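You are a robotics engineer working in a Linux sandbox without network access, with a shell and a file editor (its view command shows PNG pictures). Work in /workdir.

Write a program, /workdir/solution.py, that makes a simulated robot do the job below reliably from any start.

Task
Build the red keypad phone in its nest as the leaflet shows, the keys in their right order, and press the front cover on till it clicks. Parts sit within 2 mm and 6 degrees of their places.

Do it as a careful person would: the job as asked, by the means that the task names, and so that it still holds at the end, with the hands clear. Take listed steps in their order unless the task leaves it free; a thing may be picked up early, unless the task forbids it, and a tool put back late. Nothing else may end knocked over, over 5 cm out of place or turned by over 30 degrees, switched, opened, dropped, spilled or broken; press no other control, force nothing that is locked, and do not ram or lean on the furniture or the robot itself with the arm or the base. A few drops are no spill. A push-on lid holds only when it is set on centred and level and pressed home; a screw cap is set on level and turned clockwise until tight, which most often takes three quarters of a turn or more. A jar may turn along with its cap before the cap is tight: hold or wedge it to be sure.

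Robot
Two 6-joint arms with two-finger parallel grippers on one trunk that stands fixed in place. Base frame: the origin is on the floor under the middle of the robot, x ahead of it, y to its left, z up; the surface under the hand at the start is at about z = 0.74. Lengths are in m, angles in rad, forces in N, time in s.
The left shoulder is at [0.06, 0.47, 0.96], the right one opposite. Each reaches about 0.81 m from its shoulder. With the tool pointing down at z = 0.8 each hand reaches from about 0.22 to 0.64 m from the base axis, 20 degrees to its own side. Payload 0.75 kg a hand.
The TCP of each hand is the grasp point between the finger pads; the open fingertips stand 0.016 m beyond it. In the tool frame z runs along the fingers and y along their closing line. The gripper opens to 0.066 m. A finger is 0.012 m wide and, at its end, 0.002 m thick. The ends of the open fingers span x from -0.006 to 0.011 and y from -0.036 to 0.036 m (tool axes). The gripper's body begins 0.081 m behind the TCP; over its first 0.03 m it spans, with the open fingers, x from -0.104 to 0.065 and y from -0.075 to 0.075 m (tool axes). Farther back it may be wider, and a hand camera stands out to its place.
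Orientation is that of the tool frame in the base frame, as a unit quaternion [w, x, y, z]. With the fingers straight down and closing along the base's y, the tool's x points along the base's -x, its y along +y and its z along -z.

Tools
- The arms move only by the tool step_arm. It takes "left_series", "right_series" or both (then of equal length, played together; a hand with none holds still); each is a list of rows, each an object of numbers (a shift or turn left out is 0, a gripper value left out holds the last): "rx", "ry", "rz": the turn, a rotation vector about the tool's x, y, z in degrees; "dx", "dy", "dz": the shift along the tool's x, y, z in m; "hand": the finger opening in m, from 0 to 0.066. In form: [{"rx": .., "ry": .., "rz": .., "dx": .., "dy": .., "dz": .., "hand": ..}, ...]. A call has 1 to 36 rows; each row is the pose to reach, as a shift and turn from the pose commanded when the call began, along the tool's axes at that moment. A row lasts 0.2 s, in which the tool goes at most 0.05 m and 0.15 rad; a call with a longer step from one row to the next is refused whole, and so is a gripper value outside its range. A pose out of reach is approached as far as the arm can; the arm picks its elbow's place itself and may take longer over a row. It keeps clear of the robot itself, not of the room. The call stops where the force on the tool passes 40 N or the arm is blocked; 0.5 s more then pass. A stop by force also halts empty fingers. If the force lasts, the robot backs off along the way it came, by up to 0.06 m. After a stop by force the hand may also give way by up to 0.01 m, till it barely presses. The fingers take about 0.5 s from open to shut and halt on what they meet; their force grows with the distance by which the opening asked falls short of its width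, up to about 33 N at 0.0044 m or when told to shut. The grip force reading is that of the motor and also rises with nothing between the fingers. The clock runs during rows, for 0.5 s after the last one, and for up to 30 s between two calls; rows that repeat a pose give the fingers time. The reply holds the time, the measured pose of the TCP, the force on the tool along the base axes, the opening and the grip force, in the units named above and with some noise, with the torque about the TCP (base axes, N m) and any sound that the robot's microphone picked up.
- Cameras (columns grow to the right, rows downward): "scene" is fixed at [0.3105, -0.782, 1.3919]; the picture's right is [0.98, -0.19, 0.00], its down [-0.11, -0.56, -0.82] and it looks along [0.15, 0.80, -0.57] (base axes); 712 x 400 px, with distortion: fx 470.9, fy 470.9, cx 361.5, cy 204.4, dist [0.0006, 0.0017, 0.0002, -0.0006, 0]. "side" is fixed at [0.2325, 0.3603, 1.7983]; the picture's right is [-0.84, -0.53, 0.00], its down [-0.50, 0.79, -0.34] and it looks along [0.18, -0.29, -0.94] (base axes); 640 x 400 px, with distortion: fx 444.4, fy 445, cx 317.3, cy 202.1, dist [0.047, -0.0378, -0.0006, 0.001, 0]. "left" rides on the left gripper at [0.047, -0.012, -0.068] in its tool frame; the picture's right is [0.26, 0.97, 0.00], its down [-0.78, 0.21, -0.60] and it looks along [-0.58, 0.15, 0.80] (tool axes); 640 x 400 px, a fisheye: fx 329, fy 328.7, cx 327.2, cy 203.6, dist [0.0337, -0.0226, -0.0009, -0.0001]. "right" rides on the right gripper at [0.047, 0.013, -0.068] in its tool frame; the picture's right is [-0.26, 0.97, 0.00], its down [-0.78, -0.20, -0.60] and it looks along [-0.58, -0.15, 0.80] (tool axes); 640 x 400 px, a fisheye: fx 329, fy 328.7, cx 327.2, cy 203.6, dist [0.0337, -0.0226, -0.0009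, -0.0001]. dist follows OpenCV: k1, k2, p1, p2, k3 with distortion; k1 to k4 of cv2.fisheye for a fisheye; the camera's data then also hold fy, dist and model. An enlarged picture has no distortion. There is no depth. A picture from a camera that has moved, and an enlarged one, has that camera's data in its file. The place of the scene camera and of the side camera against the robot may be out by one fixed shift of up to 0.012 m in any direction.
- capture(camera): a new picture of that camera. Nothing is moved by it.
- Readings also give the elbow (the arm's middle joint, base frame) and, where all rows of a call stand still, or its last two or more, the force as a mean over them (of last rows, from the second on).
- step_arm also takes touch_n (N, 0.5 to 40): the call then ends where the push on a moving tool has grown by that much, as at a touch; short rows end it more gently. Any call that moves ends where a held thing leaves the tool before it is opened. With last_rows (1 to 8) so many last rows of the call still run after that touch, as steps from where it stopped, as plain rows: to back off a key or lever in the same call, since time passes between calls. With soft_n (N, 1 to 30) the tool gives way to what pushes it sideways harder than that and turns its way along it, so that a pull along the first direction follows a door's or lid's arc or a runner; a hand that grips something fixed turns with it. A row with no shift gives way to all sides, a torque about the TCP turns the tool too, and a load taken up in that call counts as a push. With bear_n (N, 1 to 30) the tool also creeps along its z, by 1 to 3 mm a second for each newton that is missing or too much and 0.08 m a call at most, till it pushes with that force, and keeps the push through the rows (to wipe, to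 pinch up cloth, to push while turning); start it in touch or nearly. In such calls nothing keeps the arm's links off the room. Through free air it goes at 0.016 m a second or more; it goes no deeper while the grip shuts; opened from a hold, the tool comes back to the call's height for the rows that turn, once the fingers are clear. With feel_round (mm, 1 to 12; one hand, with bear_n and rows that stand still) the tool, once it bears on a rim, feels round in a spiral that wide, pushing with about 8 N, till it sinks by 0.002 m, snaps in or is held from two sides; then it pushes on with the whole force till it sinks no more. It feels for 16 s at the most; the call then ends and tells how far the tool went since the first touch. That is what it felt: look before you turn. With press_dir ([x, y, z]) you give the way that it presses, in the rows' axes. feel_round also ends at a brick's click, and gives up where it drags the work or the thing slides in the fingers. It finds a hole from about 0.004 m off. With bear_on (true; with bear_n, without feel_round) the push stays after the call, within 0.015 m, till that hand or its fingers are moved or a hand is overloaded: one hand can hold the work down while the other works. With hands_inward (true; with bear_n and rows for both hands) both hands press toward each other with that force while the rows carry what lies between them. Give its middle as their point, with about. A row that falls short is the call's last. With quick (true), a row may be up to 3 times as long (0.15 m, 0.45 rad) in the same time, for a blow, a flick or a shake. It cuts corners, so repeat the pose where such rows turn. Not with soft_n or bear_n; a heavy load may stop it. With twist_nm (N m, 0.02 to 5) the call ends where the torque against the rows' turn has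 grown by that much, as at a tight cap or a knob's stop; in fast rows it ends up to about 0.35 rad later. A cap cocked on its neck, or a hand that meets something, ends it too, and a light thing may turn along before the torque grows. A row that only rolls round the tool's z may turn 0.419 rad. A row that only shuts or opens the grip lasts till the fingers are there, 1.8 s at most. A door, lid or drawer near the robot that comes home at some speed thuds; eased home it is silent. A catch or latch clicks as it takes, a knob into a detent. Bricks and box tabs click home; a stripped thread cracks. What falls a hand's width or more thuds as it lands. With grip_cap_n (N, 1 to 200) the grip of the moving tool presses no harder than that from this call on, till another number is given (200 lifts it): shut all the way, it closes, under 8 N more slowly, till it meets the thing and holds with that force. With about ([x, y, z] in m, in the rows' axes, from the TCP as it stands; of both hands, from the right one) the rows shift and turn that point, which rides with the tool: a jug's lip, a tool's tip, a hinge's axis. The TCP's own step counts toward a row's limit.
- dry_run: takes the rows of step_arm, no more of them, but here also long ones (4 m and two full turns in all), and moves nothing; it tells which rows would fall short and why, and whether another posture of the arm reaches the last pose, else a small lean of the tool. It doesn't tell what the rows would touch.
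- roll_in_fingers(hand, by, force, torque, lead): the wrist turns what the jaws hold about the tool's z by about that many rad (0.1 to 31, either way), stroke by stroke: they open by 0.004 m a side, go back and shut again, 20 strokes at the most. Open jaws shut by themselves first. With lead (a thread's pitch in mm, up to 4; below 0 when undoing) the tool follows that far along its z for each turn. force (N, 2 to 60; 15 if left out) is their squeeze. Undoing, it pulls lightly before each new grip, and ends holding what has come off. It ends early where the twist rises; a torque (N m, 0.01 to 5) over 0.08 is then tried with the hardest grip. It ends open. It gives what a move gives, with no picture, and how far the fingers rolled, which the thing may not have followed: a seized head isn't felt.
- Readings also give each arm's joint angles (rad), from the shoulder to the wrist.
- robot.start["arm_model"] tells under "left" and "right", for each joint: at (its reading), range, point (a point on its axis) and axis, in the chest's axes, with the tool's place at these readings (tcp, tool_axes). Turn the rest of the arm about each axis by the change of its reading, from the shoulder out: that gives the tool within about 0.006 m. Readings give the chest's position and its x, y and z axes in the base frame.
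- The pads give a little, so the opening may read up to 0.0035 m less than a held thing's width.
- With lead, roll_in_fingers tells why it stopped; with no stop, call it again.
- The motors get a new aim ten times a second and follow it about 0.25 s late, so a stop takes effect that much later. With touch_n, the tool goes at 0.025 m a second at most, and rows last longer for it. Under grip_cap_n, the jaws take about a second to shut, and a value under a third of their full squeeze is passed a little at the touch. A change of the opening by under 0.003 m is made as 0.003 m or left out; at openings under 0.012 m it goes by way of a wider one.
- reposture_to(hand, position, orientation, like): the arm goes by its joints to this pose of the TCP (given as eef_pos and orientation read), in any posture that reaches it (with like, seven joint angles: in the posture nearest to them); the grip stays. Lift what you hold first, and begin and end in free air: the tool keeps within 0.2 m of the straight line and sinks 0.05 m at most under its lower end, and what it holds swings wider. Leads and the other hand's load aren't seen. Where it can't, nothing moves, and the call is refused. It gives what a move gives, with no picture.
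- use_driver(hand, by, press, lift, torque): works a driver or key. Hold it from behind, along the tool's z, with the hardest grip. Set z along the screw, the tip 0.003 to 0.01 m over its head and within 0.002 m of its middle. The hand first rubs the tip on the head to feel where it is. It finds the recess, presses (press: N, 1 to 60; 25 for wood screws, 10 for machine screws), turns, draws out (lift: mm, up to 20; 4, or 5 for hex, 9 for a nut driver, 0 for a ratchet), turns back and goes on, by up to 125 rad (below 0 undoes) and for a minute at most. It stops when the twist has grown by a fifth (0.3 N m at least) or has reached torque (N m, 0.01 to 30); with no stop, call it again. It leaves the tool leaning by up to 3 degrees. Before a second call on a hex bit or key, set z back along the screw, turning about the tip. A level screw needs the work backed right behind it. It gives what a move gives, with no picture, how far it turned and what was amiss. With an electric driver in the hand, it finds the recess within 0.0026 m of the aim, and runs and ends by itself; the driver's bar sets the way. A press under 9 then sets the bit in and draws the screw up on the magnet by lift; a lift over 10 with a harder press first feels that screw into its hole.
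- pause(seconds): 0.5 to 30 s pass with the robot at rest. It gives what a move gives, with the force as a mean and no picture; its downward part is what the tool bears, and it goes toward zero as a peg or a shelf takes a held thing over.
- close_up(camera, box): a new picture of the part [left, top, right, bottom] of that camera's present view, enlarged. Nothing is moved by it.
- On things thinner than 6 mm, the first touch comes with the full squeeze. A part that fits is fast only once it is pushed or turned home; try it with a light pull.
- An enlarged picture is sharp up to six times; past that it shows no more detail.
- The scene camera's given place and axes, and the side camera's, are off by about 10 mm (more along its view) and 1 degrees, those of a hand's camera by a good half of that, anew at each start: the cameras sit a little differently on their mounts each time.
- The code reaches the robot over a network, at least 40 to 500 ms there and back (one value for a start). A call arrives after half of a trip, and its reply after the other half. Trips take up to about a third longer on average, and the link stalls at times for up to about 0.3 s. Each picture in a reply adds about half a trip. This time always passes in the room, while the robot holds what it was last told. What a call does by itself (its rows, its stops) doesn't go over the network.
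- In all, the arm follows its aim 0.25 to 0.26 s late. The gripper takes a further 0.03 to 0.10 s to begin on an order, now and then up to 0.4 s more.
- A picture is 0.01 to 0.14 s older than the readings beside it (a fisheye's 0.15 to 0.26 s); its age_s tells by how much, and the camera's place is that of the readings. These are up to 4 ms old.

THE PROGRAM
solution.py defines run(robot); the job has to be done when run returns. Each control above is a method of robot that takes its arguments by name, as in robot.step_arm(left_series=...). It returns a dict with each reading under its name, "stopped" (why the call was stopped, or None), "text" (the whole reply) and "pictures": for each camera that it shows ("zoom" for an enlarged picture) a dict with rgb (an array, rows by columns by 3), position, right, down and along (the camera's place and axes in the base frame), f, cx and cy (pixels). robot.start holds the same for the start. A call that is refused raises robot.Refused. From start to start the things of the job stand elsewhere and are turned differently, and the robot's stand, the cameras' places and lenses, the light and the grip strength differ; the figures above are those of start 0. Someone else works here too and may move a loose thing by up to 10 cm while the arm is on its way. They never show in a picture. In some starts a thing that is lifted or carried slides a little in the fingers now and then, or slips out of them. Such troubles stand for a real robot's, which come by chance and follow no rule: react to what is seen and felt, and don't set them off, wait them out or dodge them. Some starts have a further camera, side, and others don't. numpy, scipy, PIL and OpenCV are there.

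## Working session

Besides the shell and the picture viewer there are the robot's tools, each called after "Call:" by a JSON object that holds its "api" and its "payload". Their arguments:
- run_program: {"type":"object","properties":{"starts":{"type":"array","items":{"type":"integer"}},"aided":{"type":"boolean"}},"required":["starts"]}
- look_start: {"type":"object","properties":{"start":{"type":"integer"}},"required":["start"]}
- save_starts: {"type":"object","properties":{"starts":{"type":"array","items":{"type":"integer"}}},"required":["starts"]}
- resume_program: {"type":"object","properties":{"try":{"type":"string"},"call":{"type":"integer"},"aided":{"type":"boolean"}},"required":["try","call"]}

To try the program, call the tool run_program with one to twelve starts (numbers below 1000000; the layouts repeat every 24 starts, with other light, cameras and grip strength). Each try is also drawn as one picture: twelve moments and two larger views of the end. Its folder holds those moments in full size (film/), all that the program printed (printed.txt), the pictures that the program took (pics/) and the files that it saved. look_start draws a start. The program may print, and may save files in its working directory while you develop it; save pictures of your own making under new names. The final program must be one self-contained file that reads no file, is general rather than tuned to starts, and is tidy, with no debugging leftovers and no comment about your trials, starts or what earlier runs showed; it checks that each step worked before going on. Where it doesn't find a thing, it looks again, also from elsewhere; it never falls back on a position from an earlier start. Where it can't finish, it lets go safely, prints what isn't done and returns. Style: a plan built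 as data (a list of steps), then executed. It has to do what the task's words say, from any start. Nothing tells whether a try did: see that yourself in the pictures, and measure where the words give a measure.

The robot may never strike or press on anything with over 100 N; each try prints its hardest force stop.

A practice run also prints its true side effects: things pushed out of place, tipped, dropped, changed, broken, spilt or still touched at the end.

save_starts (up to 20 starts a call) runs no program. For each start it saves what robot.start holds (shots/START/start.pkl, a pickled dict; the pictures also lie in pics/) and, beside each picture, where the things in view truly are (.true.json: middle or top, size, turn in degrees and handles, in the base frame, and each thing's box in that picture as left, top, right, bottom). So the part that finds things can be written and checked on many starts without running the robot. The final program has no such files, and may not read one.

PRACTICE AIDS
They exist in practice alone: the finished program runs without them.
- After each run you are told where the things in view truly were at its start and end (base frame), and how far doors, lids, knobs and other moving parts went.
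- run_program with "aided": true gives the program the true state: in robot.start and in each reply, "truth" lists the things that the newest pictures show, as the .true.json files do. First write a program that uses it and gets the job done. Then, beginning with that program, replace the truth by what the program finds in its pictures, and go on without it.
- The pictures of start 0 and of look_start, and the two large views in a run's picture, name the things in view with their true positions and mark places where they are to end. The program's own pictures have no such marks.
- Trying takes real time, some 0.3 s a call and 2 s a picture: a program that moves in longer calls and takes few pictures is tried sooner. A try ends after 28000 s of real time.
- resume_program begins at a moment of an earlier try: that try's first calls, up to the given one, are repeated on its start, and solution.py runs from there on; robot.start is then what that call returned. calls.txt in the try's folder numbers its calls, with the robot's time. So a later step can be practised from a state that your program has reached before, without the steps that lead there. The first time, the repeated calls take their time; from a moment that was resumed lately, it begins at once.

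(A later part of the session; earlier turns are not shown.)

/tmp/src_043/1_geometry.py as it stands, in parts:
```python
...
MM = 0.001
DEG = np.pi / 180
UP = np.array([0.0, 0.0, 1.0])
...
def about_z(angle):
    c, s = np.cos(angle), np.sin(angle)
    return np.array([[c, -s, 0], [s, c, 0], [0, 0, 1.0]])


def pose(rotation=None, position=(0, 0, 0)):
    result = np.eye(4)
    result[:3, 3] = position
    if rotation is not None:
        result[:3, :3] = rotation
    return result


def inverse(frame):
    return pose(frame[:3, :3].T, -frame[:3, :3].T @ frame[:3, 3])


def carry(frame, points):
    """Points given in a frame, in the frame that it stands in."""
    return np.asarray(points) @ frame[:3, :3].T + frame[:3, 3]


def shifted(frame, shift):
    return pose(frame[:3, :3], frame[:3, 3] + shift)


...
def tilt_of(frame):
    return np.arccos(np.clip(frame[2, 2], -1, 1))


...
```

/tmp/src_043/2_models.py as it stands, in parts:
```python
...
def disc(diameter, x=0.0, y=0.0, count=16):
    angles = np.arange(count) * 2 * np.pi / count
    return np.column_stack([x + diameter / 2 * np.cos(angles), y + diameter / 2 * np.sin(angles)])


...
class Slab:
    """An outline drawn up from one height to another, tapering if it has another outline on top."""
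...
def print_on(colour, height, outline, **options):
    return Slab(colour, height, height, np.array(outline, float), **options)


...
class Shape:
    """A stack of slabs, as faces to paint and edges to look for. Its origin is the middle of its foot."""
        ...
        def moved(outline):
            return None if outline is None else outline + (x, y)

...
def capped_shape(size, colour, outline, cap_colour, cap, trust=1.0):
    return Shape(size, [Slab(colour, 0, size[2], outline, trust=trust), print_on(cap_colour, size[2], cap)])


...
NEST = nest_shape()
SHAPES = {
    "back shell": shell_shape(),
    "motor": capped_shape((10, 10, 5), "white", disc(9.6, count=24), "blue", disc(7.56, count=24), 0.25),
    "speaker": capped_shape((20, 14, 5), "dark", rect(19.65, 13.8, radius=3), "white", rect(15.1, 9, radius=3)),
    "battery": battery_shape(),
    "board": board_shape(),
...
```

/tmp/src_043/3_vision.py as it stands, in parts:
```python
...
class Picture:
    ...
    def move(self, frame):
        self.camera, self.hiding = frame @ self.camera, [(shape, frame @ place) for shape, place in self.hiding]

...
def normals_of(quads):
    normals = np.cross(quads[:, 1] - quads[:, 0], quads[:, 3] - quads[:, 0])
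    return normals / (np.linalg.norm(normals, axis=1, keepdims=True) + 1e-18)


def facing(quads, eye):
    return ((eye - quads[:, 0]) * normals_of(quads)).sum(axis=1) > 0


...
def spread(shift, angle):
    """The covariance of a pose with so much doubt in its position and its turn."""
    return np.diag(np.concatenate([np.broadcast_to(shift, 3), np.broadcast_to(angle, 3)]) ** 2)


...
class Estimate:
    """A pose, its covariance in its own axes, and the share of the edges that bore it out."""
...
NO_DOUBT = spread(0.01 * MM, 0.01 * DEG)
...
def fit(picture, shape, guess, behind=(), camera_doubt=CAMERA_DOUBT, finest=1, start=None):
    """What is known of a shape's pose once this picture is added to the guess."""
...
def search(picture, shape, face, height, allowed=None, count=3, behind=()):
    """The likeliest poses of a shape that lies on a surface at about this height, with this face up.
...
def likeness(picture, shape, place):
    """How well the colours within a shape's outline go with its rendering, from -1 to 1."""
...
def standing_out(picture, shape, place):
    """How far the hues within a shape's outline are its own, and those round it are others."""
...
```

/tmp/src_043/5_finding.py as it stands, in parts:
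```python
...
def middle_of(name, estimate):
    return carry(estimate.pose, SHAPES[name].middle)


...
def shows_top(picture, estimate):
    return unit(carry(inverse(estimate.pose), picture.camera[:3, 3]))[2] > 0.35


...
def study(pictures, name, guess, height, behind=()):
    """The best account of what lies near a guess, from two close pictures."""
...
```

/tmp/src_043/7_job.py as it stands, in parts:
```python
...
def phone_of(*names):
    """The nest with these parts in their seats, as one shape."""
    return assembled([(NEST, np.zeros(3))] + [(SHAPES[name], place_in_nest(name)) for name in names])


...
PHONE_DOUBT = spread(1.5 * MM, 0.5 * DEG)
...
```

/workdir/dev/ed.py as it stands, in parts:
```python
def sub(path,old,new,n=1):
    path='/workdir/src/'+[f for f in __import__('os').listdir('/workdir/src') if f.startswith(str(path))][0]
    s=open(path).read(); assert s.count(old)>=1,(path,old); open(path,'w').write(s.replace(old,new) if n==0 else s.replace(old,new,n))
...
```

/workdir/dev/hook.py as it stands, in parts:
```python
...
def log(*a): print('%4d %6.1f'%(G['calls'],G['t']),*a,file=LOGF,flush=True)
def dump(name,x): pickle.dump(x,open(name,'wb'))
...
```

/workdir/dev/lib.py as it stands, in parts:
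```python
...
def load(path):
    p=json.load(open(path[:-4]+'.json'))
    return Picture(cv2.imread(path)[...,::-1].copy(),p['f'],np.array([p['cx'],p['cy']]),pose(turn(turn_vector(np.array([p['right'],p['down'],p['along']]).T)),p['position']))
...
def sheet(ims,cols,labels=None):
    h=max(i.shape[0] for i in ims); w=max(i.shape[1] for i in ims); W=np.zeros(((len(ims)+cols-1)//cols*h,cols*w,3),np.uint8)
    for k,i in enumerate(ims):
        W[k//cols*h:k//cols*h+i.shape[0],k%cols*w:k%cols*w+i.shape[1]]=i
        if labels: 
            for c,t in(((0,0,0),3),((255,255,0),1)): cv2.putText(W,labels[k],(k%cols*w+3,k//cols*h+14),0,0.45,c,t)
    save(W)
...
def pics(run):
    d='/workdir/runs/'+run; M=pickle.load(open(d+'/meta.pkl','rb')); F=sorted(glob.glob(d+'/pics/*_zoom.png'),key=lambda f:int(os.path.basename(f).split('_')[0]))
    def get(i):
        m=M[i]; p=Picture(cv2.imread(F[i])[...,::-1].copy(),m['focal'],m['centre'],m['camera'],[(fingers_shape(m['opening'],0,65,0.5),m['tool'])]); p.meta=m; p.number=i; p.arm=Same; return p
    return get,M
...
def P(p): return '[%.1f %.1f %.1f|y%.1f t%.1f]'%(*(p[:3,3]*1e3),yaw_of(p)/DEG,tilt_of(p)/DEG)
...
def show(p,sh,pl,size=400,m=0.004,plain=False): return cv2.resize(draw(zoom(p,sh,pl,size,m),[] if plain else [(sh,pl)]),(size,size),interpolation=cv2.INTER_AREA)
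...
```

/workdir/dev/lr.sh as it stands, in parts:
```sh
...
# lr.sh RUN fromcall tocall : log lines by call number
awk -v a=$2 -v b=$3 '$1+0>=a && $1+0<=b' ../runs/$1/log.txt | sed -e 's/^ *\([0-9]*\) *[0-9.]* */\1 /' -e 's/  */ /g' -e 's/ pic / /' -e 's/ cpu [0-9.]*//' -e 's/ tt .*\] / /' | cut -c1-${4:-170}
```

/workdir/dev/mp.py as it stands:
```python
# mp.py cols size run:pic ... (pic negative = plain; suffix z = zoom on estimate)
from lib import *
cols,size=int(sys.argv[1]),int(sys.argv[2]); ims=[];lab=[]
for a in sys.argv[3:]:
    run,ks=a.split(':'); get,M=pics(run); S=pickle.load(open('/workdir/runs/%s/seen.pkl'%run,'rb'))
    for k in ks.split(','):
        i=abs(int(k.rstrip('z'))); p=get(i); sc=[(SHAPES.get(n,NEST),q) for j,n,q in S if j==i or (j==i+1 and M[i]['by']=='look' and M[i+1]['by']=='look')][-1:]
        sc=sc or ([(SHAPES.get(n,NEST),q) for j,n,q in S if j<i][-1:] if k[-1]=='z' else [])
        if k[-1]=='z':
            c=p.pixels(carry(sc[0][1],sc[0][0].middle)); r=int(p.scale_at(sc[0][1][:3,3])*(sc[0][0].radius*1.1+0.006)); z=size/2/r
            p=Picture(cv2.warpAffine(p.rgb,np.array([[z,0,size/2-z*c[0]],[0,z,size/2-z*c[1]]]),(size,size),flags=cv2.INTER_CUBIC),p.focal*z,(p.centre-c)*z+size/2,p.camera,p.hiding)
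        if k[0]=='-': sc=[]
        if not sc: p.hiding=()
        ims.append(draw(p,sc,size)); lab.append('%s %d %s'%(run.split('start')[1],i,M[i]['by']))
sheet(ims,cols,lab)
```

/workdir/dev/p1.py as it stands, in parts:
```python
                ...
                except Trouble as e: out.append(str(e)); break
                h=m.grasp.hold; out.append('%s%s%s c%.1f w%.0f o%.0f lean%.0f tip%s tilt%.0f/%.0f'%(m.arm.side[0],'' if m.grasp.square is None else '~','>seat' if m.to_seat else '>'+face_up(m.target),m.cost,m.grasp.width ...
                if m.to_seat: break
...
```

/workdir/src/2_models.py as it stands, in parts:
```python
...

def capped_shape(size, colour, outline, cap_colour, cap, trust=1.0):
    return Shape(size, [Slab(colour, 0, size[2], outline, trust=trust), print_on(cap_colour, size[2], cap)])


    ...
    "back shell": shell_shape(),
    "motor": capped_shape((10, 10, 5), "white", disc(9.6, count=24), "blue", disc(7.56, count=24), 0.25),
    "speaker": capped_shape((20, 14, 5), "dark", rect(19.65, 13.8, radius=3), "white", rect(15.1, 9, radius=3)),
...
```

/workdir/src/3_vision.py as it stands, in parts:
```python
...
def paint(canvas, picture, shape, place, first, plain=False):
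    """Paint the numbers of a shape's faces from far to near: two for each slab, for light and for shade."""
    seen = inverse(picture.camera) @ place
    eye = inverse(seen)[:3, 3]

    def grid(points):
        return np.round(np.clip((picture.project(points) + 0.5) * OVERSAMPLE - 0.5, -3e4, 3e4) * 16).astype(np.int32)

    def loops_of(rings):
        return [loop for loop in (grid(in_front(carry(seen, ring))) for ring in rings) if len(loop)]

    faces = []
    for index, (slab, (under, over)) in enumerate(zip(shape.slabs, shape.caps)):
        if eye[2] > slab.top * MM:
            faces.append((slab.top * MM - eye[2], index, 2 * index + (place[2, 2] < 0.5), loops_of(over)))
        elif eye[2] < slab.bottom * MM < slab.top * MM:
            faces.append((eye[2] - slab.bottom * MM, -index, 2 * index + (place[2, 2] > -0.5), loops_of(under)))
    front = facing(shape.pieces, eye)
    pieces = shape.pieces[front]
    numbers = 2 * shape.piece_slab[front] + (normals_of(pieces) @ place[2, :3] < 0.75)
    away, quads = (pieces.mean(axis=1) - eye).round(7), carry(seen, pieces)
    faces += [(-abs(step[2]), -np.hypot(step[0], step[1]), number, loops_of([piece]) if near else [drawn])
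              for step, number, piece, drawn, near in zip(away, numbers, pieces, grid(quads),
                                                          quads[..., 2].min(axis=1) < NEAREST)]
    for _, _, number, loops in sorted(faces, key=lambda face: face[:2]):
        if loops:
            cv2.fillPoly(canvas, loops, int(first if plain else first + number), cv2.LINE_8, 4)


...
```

View /workdir/dev/v.png

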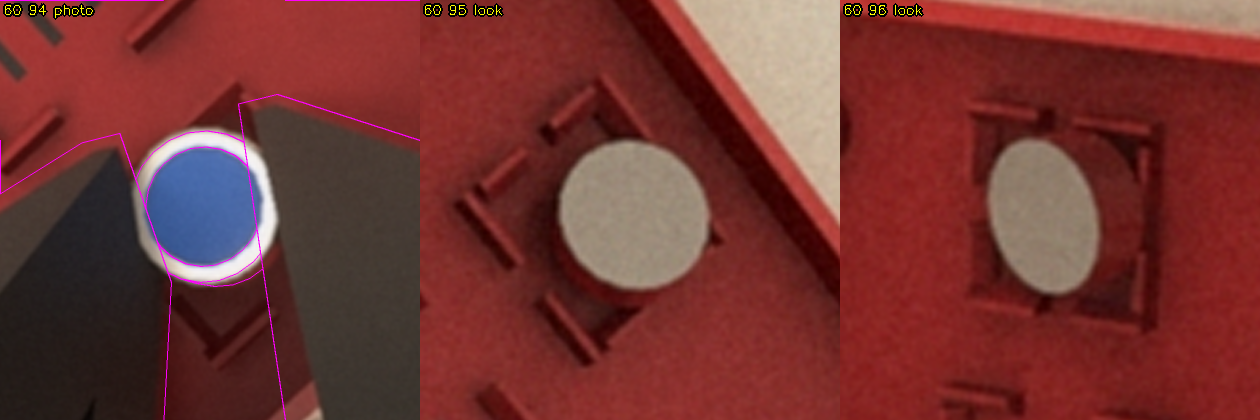

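```bash
cd /workdir/dev; export OMP_NUM_THREADS=1 OPENBLAS_NUM_THREADS=1; for r in 044_start2 044_start9 044_start10 044_start11 043_start48 043_start51 043_start56 043_start58 043_start70; do echo "== $r"; grep -E 'inspect|look_round|survey' ../runs/$r/log.txt | tail -7 | sed -e 's/  */ /g' -e 's/ cpu [0-9.]*//' | cut -c1-130; done
```

```text
== 044_start2
 320 559.8 inspect motor False pic 85 [503.8 287.2 749.6|y-73.1 t95.1] 0.85 T[509 282 738|y-75 t92]
 326 579.3 inspect motor False pic 87 [494.8 226.7 760.6|y2.3 t83.0] 0.68 T[509 282 738|y-75 t92]
 409 707.7 survey pic 114 missing []
 420 755.0 look_round motor 1
 426 770.8 inspect motor False pic 119 [501.3 291.6 752.2|y-67.9 t97.0] 0.69 T[509 282 738|y-75 t92]
 434 798.8 inspect motor False pic 121 [605.2 -47.4 756.2|y-78.1 t96.2] 0.47 T[509 282 738|y-75 t92]
 434 798.8 TROUBLE in survey Trouble the table has been searched in vain pic 121
== 044_start9
 265 430.0 inspect motor False pic 69 [533.0 308.9 750.3|y-69.2 t102.0] 0.75 T[529 309 740|y50 t92]
 271 446.3 inspect motor False pic 71 [502.5 225.7 763.2|y-91.6 t93.2] 0.76 T[529 309 740|y50 t92]
 277 466.1 inspect motor False pic 73 [497.4 281.0 753.2|y-90.0 t0.8] 0.71 T[529 309 740|y50 t92]
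 360 577.6 survey pic 100 missing []
 371 624.6 look_round motor 0
 379 649.6 inspect motor False pic 105 [547.3 -136.1 760.1|y-124.9 t100.1] 0.62 T[529 309 740|y50 t92]
 379 649.6 TROUBLE in survey Trouble the table has been searched in vain pic 105
== 044_start10
 330 628.5 survey pic 95 missing []
 339 669.6 look_round motor 2
 347 697.1 inspect motor False pic 100 [386.3 -183.6 746.5|y-167.7 t84.9] 0.70 T[487 309 743|y91 t180]
 353 710.3 inspect motor False pic 102 [440.5 -167.8 757.9|y-155.0 t99.1] 0.59 T[487 309 743|y91 t180]
 359 728.8 inspect motor False pic 104 [485.9 -135.0 755.6|y-18.6 t97.1] 0.51 T[487 309 743|y91 t180]
 365 748.4 inspect motor False pic 106 [563.5 -101.8 755.5|y-177.0 t89.0] 0.43 T[487 309 743|y91 t180]
 365 748.4 TROUBLE in survey Trouble the table has been searched in vain pic 106
== 044_start11
 308 573.4 inspect motor False pic 80 [491.9 333.4 750.9|y-90.6 t3.4] 0.49 T[509 337 740|y-83 t92]
 394 713.3 survey pic 108 missing []
 405 761.4 look_round motor 0
 411 777.8 inspect motor False pic 113 [506.6 339.2 747.6|y-79.3 t97.3] 0.73 T[509 337 740|y-83 t92]
 419 802.3 inspect motor False pic 115 [597.6 -80.2 757.7|y-140.0 t100.8] 0.50 T[509 337 740|y-83 t92]
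 425 827.1 inspect motor False pic 117 [541.9 -214.1 749.2|y-17.5 t93.2] 0.78 T[509 337 740|y-83 t92]
 425 827.1 TROUBLE in survey Trouble the table has been searched in vain pic 117
== 043_start48
 345 620.9 inspect motor False pic 75 [576.2 62.1 761.6|y29.7 t89.7] 0.00 off (2.48 2.71 8.76|-52.1 -90.2 90.5) ps 0.72 0.67 T[548
 354 640.4 look_round motor 0
 360 657.4 inspect motor False pic 80 [576.2 62.1 761.6|y29.7 t89.7] 0.00 off (2.48 2.71 8.76|-52.1 -90.2 90.5) ps 0.71 0.67 T[548
 440 792.0 survey pic 106 missing []
 451 840.7 look_round motor 0
 459 863.1 inspect motor False pic 111 [559.3 -48.3 754.5|y-170.6 t93.6] 0.48 T[548 89 750|y1 t92]
 459 863.1 TROUBLE in survey Trouble the table has been searched in vain pic 111
== 043_start51
 625 1147.7 inspect motor False pic 140 [350.8 16.3 740.7|y179.9 t31.1] 0.15 T[391 21 740|y68 t180]
 634 1161.5 look_round motor 1
 640 1174.8 inspect motor True pic 145 [394.6 19.9 746.6|y-90.6 t176.9] 0.70 T[391 21 740|y68 t180]
 666 1221.5 inspect motor False pic 149 [352.7 22.5 745.7|y-30.0 t51.9] 0.55 T[349 24 738|y148 t92]
 675 1240.1 look_round motor 0
 681 1254.5 inspect motor False pic 154 [352.7 22.5 745.7|y-30.0 t51.9] 0.55 T[349 24 738|y148 t92]
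 681 1254.5 TROUBLE in survey Trouble the table has been searched in vain pic 154
== 043_start56
 348 800.0 look_round motor 1
 354 816.6 inspect motor False pic 86 [344.9 15.6 747.5|y-60.1 t93.6] 0.72 T[342 17 738|y-62 t92]
 360 838.5 inspect motor False pic 88 [347.0 18.3 747.0|y120.3 t105.0] 0.34 T[342 17 738|y-62 t92]
 437 997.0 survey pic 113 missing ['motor']
 448 1048.9 look_round motor 1
 456 1076.6 inspect motor False pic 118 [464.6 -48.4 751.2|y-16.8 t82.4] 0.71 T[342 17 738|y-62 t92]
 456 1076.6 TROUBLE in survey Trouble the table has been searched in vain pic 118
== 043_start58
 362 547.3 look_round motor 1
 368 568.2 inspect motor False pic 78 [575.1 9.5 750.3|y-74.2 t80.1] 0.44 off (1.61 1.04 -2.73|-79.3 -13.3 11.5) ps 0.59 0.69 T[57
 374 583.8 inspect motor False pic 80 [572.4 10.9 754.3|y-90.0 t0.3] 0.95 off (0.25 -1.64 1.35|-0.0 0.2 0.3) ps 0.73 0.74 T[570 14
 457 698.2 survey pic 107 missing []
 468 744.6 look_round motor 0
 477 774.8 inspect motor False pic 112 [645.4 -102.8 749.5|y-168.4 t87.9] 0.50 T[570 14 749|y108 t92]
 477 774.8 TROUBLE in survey Trouble the table has been searched in vain pic 112
== 043_start70
 271 551.5 inspect motor False pic 70 [448.4 -92.2 747.4|y-152.5 t88.9] 0.59 T[452 -91 738|y33 t92]
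 279 580.0 inspect motor False pic 72 [443.6 1.9 742.9|y-61.7 t10.4] 0.95 T[452 -91 738|y33 t92]
 359 722.1 survey pic 98 missing []
 370 772.2 look_round motor 1
 379 801.8 inspect motor False pic 103 [442.1 -92.7 749.0|y-156.7 t85.7] 0.73 T[452 -91 738|y33 t92]
 385 823.9 inspect motor False pic 105 [450.2 -91.4 748.7|y-147.1 t95.0] 0.79 T[452 -91 738|y33 t92]
 385 823.9 TROUBLE in survey Trouble the table has been searched in vain pic 105
```

```bash
cd /workdir/dev; export OMP_NUM_THREADS=1 OPENBLAS_NUM_THREADS=1; python mp.py 6 260 044_start2:-84z,-85z,-118z,-119z 044_start9:-68z,-69z 044_start11:-112z,-113z 043_start56:-85z,-86z,-87z,-88z 043_start70:-69z,-70z,-102z,-103z,-104z,-105z 043_start58:-77z,-78z 043_start51:-148z,-149z,-153z,-154z
```

```text
(no output)
```

View /workdir/dev/v.png

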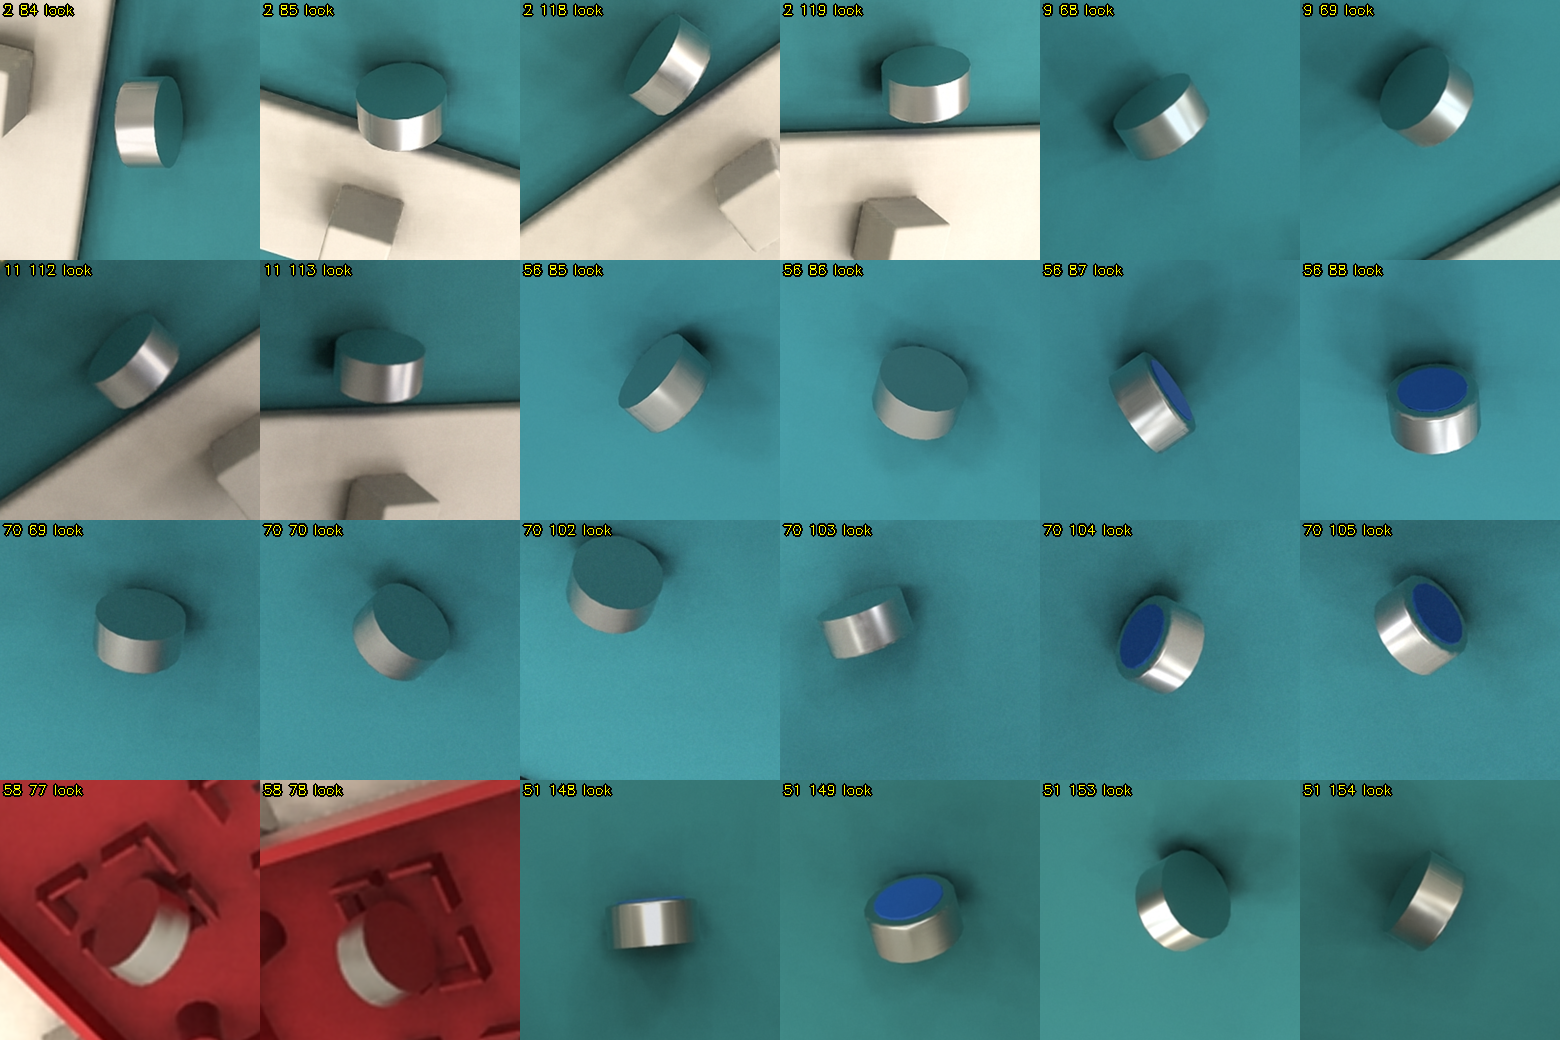

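```bash
cd /workdir/dev; sed -n '1,11p;38,60p;78,124p' ../src/2_models.py
```

```text
# ---------------------------------------------------------------- shapes (given in mm)

COLOURS = {"mat": (66, 150, 153), "white": (228, 226, 212), "dark": (52, 52, 54), "red": (185, 48, 52),
           "green": (52, 130, 72), "blue": (62, 105, 200), "yellow": (232, 180, 60),
           "grey": (170, 170, 165), "navy": (35, 48, 66)}
CORNERS = ((1, 1), (-1, 1), (-1, -1), (1, -1))
WALL_SHADE = 0.62


    return np.vstack([line + across, (line - across)[::-1]])


@dataclass
class Slab:
    """An outline drawn up from one height to another, tapering if it has another outline on top."""
    colour: str
    bottom: float
    top: float
    outline: np.ndarray
    holes: tuple = ()
    top_outline: np.ndarray = None
    shade: float = 1.0
    trust: float = 1.0

    def rings(self, height):
        outline = self.outline
        if self.top_outline is not None:
            outline = outline + (self.top_outline - outline) * (height - self.bottom) / (self.top - self.bottom)
        loops = [outline] + [hole[::-1] for hole in self.holes]
        return [np.column_stack([loop, np.full(len(loop), height)]) * MM for loop in loops]


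class Shape:
    """A stack of slabs, as faces to paint and edges to look for. Its origin is the middle of its foot."""

    def __init__(self, size, slabs, lettered=False):
        self.size, self.slabs, self.lettered = np.array(size) * MM, slabs, lettered
        self.middle = UP * self.size[2] / 2
        self.radius = np.linalg.norm(self.size) / 2
        self.corners = np.array(list(itertools.product((-0.5, 0.5), (-0.5, 0.5), (0, 1)))) * self.size
        self.colours = np.array([np.array(COLOURS[slab.colour]) * slab.shade * shade
                                 for slab in slabs for shade in (1, WALL_SHADE)], np.float32)
        levels = sorted({height for slab in slabs for height in (slab.bottom, slab.top)})
        self.caps = [(slab.rings(slab.bottom), slab.rings(slab.top)) for slab in slabs]
        pieces, whole = [], []
        for index, slab in enumerate(slabs):
            cuts = [height for height in levels if slab.bottom <= height <= slab.top]
            pieces += [(index, quad) for low, high in zip(cuts, cuts[1:]) for quad in self.quads(slab, low, high)]
            whole += [(index, quad) for quad in self.quads(slab, slab.bottom, slab.top)]
        self.piece_slab, self.pieces = map(np.array, zip(*pieces))
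        self.wall_slab, self.walls = map(np.array, zip(*whole))
        lengths = [len(ring) for rings, _ in self.caps for ring in rings]
        self.previous_wall = np.concatenate([np.roll(np.arange(end - length, end), 1)
                                             for end, length in zip(np.cumsum(lengths), lengths)])
        self.wall_trust = np.array([slab.trust for slab in slabs])[self.wall_slab]

    @staticmethod
    def quads(slab, low, high):
        return [quad for below, above in zip(slab.rings(low), slab.rings(high))
                for quad in np.stack([below, np.roll(below, -1, 0), np.roll(above, -1, 0), above], axis=1)]


def assembled(things):
    """One shape of (shape, position in mm) pairs, with the size of the first."""
    slabs = []
    for shape, (x, y, z) in things:
        def moved(outline):
            return None if outline is None else outline + (x, y)

        slabs += [Slab(slab.colour, round(slab.bottom + z, 2), round(slab.top + z, 2), moved(slab.outline),
                       tuple(map(moved, slab.holes)), moved(slab.top_outline), slab.shade, slab.trust)
                  for slab in shape.slabs]
    return Shape(things[0][0].size / MM, slabs)


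NEST_TOP, SHELL_FLOOR, SHELL_RIM, BOARD_SEAT, BOARD_TOP = 8.3, 1.3, 5.7, 7.1, 1.2
PINS = ((18, 54), (-18, 54), (21, -56), (-21, -56))
```

```bash
cd /workdir/dev; export OMP_NUM_THREADS=1 OPENBLAS_NUM_THREADS=1; cat > r1.py <<'E'
# offline study of logged motor inspections
from lib import *
import re
part,nparts=int(sys.argv[1]),int(sys.argv[2]); out=[]
cases=[]
for f in sorted(glob.glob('../runs/04[34]*/log.txt')):
    run=f.split('/')[2]; L=open(f).read().split('\n'); ups=0; seen=set()
    n=[l for l in L if ' cal ' in l][-1]; m=re.search(r'nest \[(\S+) (\S+) (\S+)\|y(\S+)',n); x,y,z,yaw=map(float,m.groups()); nest=pose(about_z(yaw*DEG),np.array([x,y,z])*MM)
    for l in L:
        if 'inspect motor' in l and 'T[' in l:
            T=np.array(re.search(r'T\[(\S+) (\S+) (\S+)\|y(\S+) t(\S+)\]',l).groups(),float); i=int(l.split('pic')[1].split()[0])
            if T[4]<8 and 'True' in l:
                ups+=1
                if ups>1: continue
            cases.append((run,i,nest,T,'True' in l))
for run,i,nest,T,was in cases[part::nparts]:
    get,M=pics(run); S=pickle.load(open('/workdir/runs/%s/seen.pkl'%run,'rb')); q=[q for j,n,q in S if j==i and n=='motor'][0]
    ps=[get(i-1),get(i)]; phone=phone_of('back shell') if run.startswith('043') else NEST
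    c=carry(q,SHAPES['motor'].middle); near=np.hypot(*(c[:2]*1e3-T[:2]))<22
    on=np.abs(carry(inverse(nest),c)[:2]/(0.045,0.08)).max()<1
    if on:
        for p in ps:
            s=fit(p,phone,Estimate(nest,PHONE_DOUBT),camera_doubt=NO_DOUBT)
            if s.score>0.4: p.move(inverse(s.pose@inverse(nest)))
    g=Estimate(shifted(q,np.array([1,-1,1])*MM*was),spread(2.5*MM,6*DEG)); t=time.process_time()
    sure,_,e=study(ps,'motor',g,nest[2,3],[(phone,nest)])
    mid=middle_of('motor',e)*1e3
    out.append((run,i,near,on,T,sure,e.pose,e.score,time.process_time()-t,was))
pickle.dump(out,open('/tmp/r1_%d.pkl'%part,'wb'))
E
cat > r2.py <<'E'
from lib import *
R=sorted(sum((pickle.load(open(f,'rb')) for f in glob.glob('/tmp/r1_*.pkl')),[]),key=lambda r:r[:2]); C={}
for run,i,near,on,T,sure,p,score,cpu,was in R:
    kind='absent' if not near else 'up' if T[4]<35 else 'rim' if T[4]<130 else 'down'; mid=carry(p,SHAPES['motor'].middle)*1e3
    good=sure>0 and abs(tilt_of(p)/DEG-T[4])<17 and np.hypot(*(mid[:2]-T[:2]))<12
    res='rejected' if sure<=0 else 'good' if good else 'WRONG'
    C.setdefault((kind,'nest' if on else 'table',res),[]).append('%s:%d%s'%(run[2:].replace('_start','/'),i,'' if res=='rejected' else '(%.2f%s)'%(sure,'' if good else ' t%.0f/%.0f'%(tilt_of(p)/DEG,T[4]))))
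for k in sorted(C): print(k,len(C[k]),' '.join(C[k]) if (k[0],k[2]) not in(('absent','rejected'),('up','good')) else '')
print('cpu',np.mean([r[8] for r in R]))
E
time (python r1.py 0 2 & python r1.py 1 2; wait); python r2.py
```

```text
('absent', 'nest', 'rejected') 2 
('absent', 'table', 'WRONG') 1 4/2:77(0.41 t83/92)
('absent', 'table', 'good') 1 4/8:73(0.40)
('absent', 'table', 'rejected') 32 
('down', 'nest', 'WRONG') 2 3/60:96(0.41 t115/164) 3/60:138(0.41 t115/164)
('down', 'nest', 'good') 1 3/52:97(0.40)
('down', 'nest', 'rejected') 3 3/60:99 3/60:104 3/60:106
('down', 'table', 'good') 2 3/51:145(0.43) 3/56:77(0.52)
('rim', 'nest', 'good') 4 3/50:107(0.50) 3/50:115(0.37) 3/50:123(0.43) 3/51:136(0.38)
('rim', 'nest', 'rejected') 11 3/50:65 3/50:72 3/50:110 3/50:118 3/50:126 3/50:131 3/51:90 3/51:97 3/58:73 3/58:78 3/58:80
('rim', 'table', 'good') 2 3/60:145(0.22) 4/7:100(0.19)
('rim', 'table', 'rejected') 24 3/49:72 3/49:77 3/49:109 3/51:149 3/51:154 3/52:101 3/52:106 3/56:81 3/56:86 3/56:88 3/60:142 3/70:70 3/70:103 3/70:105 4/11:73 4/11:78 4/11:80 4/11:113 4/2:75 4/2:85 4/2:119 4/7:61 4/7:66 4/9:69
('up', 'nest', 'good') 4 
('up', 'table', 'good') 25 
cpu 6.124089893517543
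real	6m2.611s
user	11m43.391s
sys	0m2.435s
```

```bash
cd /workdir/dev; export OMP_NUM_THREADS=1 OPENBLAS_NUM_THREADS=1; python - <<'E'
from ed import *
sub(2,'''    """An outline drawn up from one height to another, tapering if it has another outline on top."""''','''    """An outline drawn up from one height to another, tapering if it has another outline on top.

    A polished slab shows its own colour only where it mirrors the light from above.
    """''')
sub(2,'''    trust: float = 1.0

    def rings''','''    trust: float = 1.0
    polished: bool = False

    def rings''')
sub(2,'''        self.wall_trust = np.array([slab.trust for slab in slabs])[self.wall_slab]
''','''        self.wall_trust = np.array([slab.trust for slab in slabs])[self.wall_slab]
        self.polished = np.array([slab.polished for slab in slabs])
''')
sub(2,'''        slabs += [Slab(slab.colour, round(slab.bottom + z, 2), round(slab.top + z, 2), moved(slab.outline),
                       tuple(map(moved, slab.holes)), moved(slab.top_outline), slab.shade, slab.trust)
                  for slab in shape.slabs]''','''        slabs += [replace(slab, bottom=round(slab.bottom + z, 2), top=round(slab.top + z, 2),
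                          outline=moved(slab.outline), holes=tuple(map(moved, slab.holes)),
                          top_outline=moved(slab.top_outline)) for slab in shape.slabs]''')
sub(2,'''def capped_shape(size, colour, outline, cap_colour, cap, trust=1.0):
    return Shape(size, [Slab(colour, 0, size[2], outline, trust=trust), print_on(cap_colour, size[2], cap)])''','''def capped_shape(size, colour, outline, cap_colour, cap, **options):
    return Shape(size, [Slab(colour, 0, size[2], outline, **options), print_on(cap_colour, size[2], cap)])''')
sub(2,'''    "motor": capped_shape((10, 10, 5), "white", disc(9.6, count=24), "blue", disc(7.56, count=24), 0.25),''','''    "motor": capped_shape((10, 10, 5), "white", disc(9.6, count=24), "blue", disc(7.56, count=24), trust=0.5,
                          polished=True),''')
sub(3,'''    faces = []
    for index, (slab, (under, over)) in enumerate(zip(shape.slabs, shape.caps)):
        if eye[2] > slab.top * MM:''','''    def mirror_ground(slabs, points, normals):
        rays = points - eye
        mirrored = rays - 2 * normals * (rays * normals).sum(axis=-1, keepdims=True)
        return shape.polished[slabs] & (mirrored @ place[2, :3] < 0) & (not plain)

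    faces = []
    for index, (slab, (under, over)) in enumerate(zip(shape.slabs, shape.caps)):
        if slab.polished and mirror_ground(index, over[0].mean(axis=0), UP):
            continue
        if eye[2] > slab.top * MM:''')
sub(3,'''    front = facing(shape.pieces, eye)
    pieces''','''    front = facing(shape.pieces, eye) & ~mirror_ground(shape.piece_slab, shape.pieces[:, 0], normals_of(shape.pieces))
    pieces''')
sub(3,'''    """Paint the numbers of a shape's faces from far to near: two for each slab, for light and for shade."""''','''    """Paint the numbers of a shape's faces from far to near: two for each slab, for light and for shade.

    A face that mirrors the ground looks like it, and is left out.
    """''')
E
grep -n "^import\|^from" ../src/1_geometry.py
cat > r3.py <<'E'
# study given cases and draw
from lib import *
import re
ims=[];lab=[]
for a in sys.argv[1:]:
    r,ks=a.split(':'); run='04%s_start%s'%tuple(r.split('/')); L=open('../runs/%s/log.txt'%run).read().split('\n')
    n=[l for l in L if ' cal ' in l][-1]; m=re.search(r'nest \[(\S+) (\S+) (\S+)\|y(\S+)',n); x,y,z,yaw=map(float,m.groups()); nest=pose(about_z(yaw*DEG),np.array([x,y,z])*MM)
    get,M=pics(run); S=pickle.load(open('/workdir/runs/%s/seen.pkl'%run,'rb'))
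    for i in map(int,ks.split(',')):
        q=[q for j,n,q in S if j==i and n=='motor'][0]; ps=[get(i-1),get(i)]; phone=phone_of('back shell') if not run.startswith('044') else NEST
        c=carry(q,SHAPES['motor'].middle)
        if np.abs(carry(inverse(nest),c)[:2]/(0.045,0.08)).max()<1:
            for p in ps:
                s=fit(p,phone,Estimate(nest,PHONE_DOUBT),camera_doubt=NO_DOUBT)
                if s.score>0.4: p.move(inverse(s.pose@inverse(nest)))
        t=time.process_time(); sure,_,e=study(ps,'motor',Estimate(q,spread(2.5*MM,6*DEG)),nest[2,3],[(phone,nest)]); sh=SHAPES['motor']
        T=[l.split('T[')[-1] for l in L if 'inspect motor' in l and 'pic %d '%i in l][0][-28:]
        inf=[]
        for p in ps:
            f=fit(p,sh,Estimate(e.pose,spread(0.5*MM,DEG)),[(phone,nest)]); inf.append('top%d s%.2f l%.2f o%.2f'%(shows_top(p,f),f.score,likeness(p,sh,f.pose),standing_out(p,sh,f.pose)))
            ims.append(show(p,sh,e.pose,250,0.006)); lab.append('%s:%d %.2f t%.0f'%(r,p.number,sure,tilt_of(e.pose)/DEG))
        print(r,i,'%.2f'%sure,P(pose(e.pose[:3,:3],middle_of('motor',e))),inf,'T',T,'cpu %.0f'%(time.process_time()-t),flush=True)
sheet(ims,6,lab)
E
python r3.py 4/2:85,119 4/9:69 4/11:113 3/56:86,88 3/70:70,105 3/58:78 3/51:149,154 3/60:96
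```

```text
7:import contextlib
8:import copy
9:import functools
10:import itertools
11:from dataclasses import dataclass, replace
13:import cv2
14:import numpy as np
15:from scipy.optimize import least_squares
16:from scipy.spatial.transform import Rotation
4/2 85 0.26 [502.7 285.1 744.3|y108.0 t78.1] ['top1 s0.59 l0.87 o0.46', 'top1 s0.33 l0.86 o0.34'] T 509 282 738|y-75 t92] cpu 3
4/2 119 0.42 [502.9 287.1 747.1|y113.6 t76.0] ['top1 s0.48 l0.87 o0.42', 'top1 s0.54 l0.81 o0.45'] T 509 282 738|y-75 t92] cpu 5
4/9 69 0.45 [532.4 306.8 745.6|y126.5 t103.8] ['top0 s0.54 l0.07 o0.92', 'top0 s0.49 l0.08 o0.92'] T 529 309 740|y50 t92] cpu 3
4/11 113 0.37 [505.4 337.6 741.9|y96.5 t77.0] ['top1 s0.51 l0.83 o0.39', 'top1 s0.50 l0.75 o0.43'] T 509 337 740|y-83 t92] cpu 4
3/56 86 0.49 [346.5 17.6 746.7|y-52.4 t102.6] ['top0 s0.57 l0.67 o0.99', 'top0 s0.53 l0.05 o0.92'] T 342 17 738|y-62 t92] cpu 6
3/56 88 0.20 [348.6 17.3 746.4|y-44.6 t82.2] ['top1 s0.37 l0.79 o0.64', 'top1 s0.45 l0.91 o0.79'] T 342 17 738|y-62 t92] cpu 13
3/70 70 0.53 [448.8 -91.7 745.9|y-147.8 t101.4] ['top0 s0.57 l0.83 o0.96', 'top0 s0.55 l0.18 o0.96'] T 452 -91 738|y33 t92] cpu 5
3/70 105 0.45 [447.7 -88.4 746.4|y-142.2 t81.5] ['top1 s0.49 l0.92 o0.88', 'top1 s0.50 l0.94 o0.80'] T 452 -91 738|y33 t92] cpu 9
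3/58 78 0.41 [576.0 11.5 756.6|y-84.2 t97.8] ['top0 s0.51 l0.79 o0.89', 'top0 s0.45 l0.13 o0.91'] T 570 14 749|y108 t92] cpu 5
3/51 149 0.43 [352.6 22.1 746.8|y-31.2 t84.8] ['top0 s0.81 l0.39 o0.77', 'top0 s0.50 l0.71 o0.85'] T 349 24 738|y148 t92] cpu 11
3/51 154 0.43 [353.1 21.9 746.1|y-37.3 t100.5] ['top0 s0.50 l0.90 o0.89', 'top0 s0.51 l0.08 o0.85'] T 349 24 738|y148 t92] cpu 7
3/60 96 0.76 [571.1 5.3 754.4|y-87.0 t166.3] ['top0 s0.76 l-0.13 o1.00', 'top0 s0.86 l0.07 o0.99'] T 567 12 751|y-4 t164] cpu 6
```

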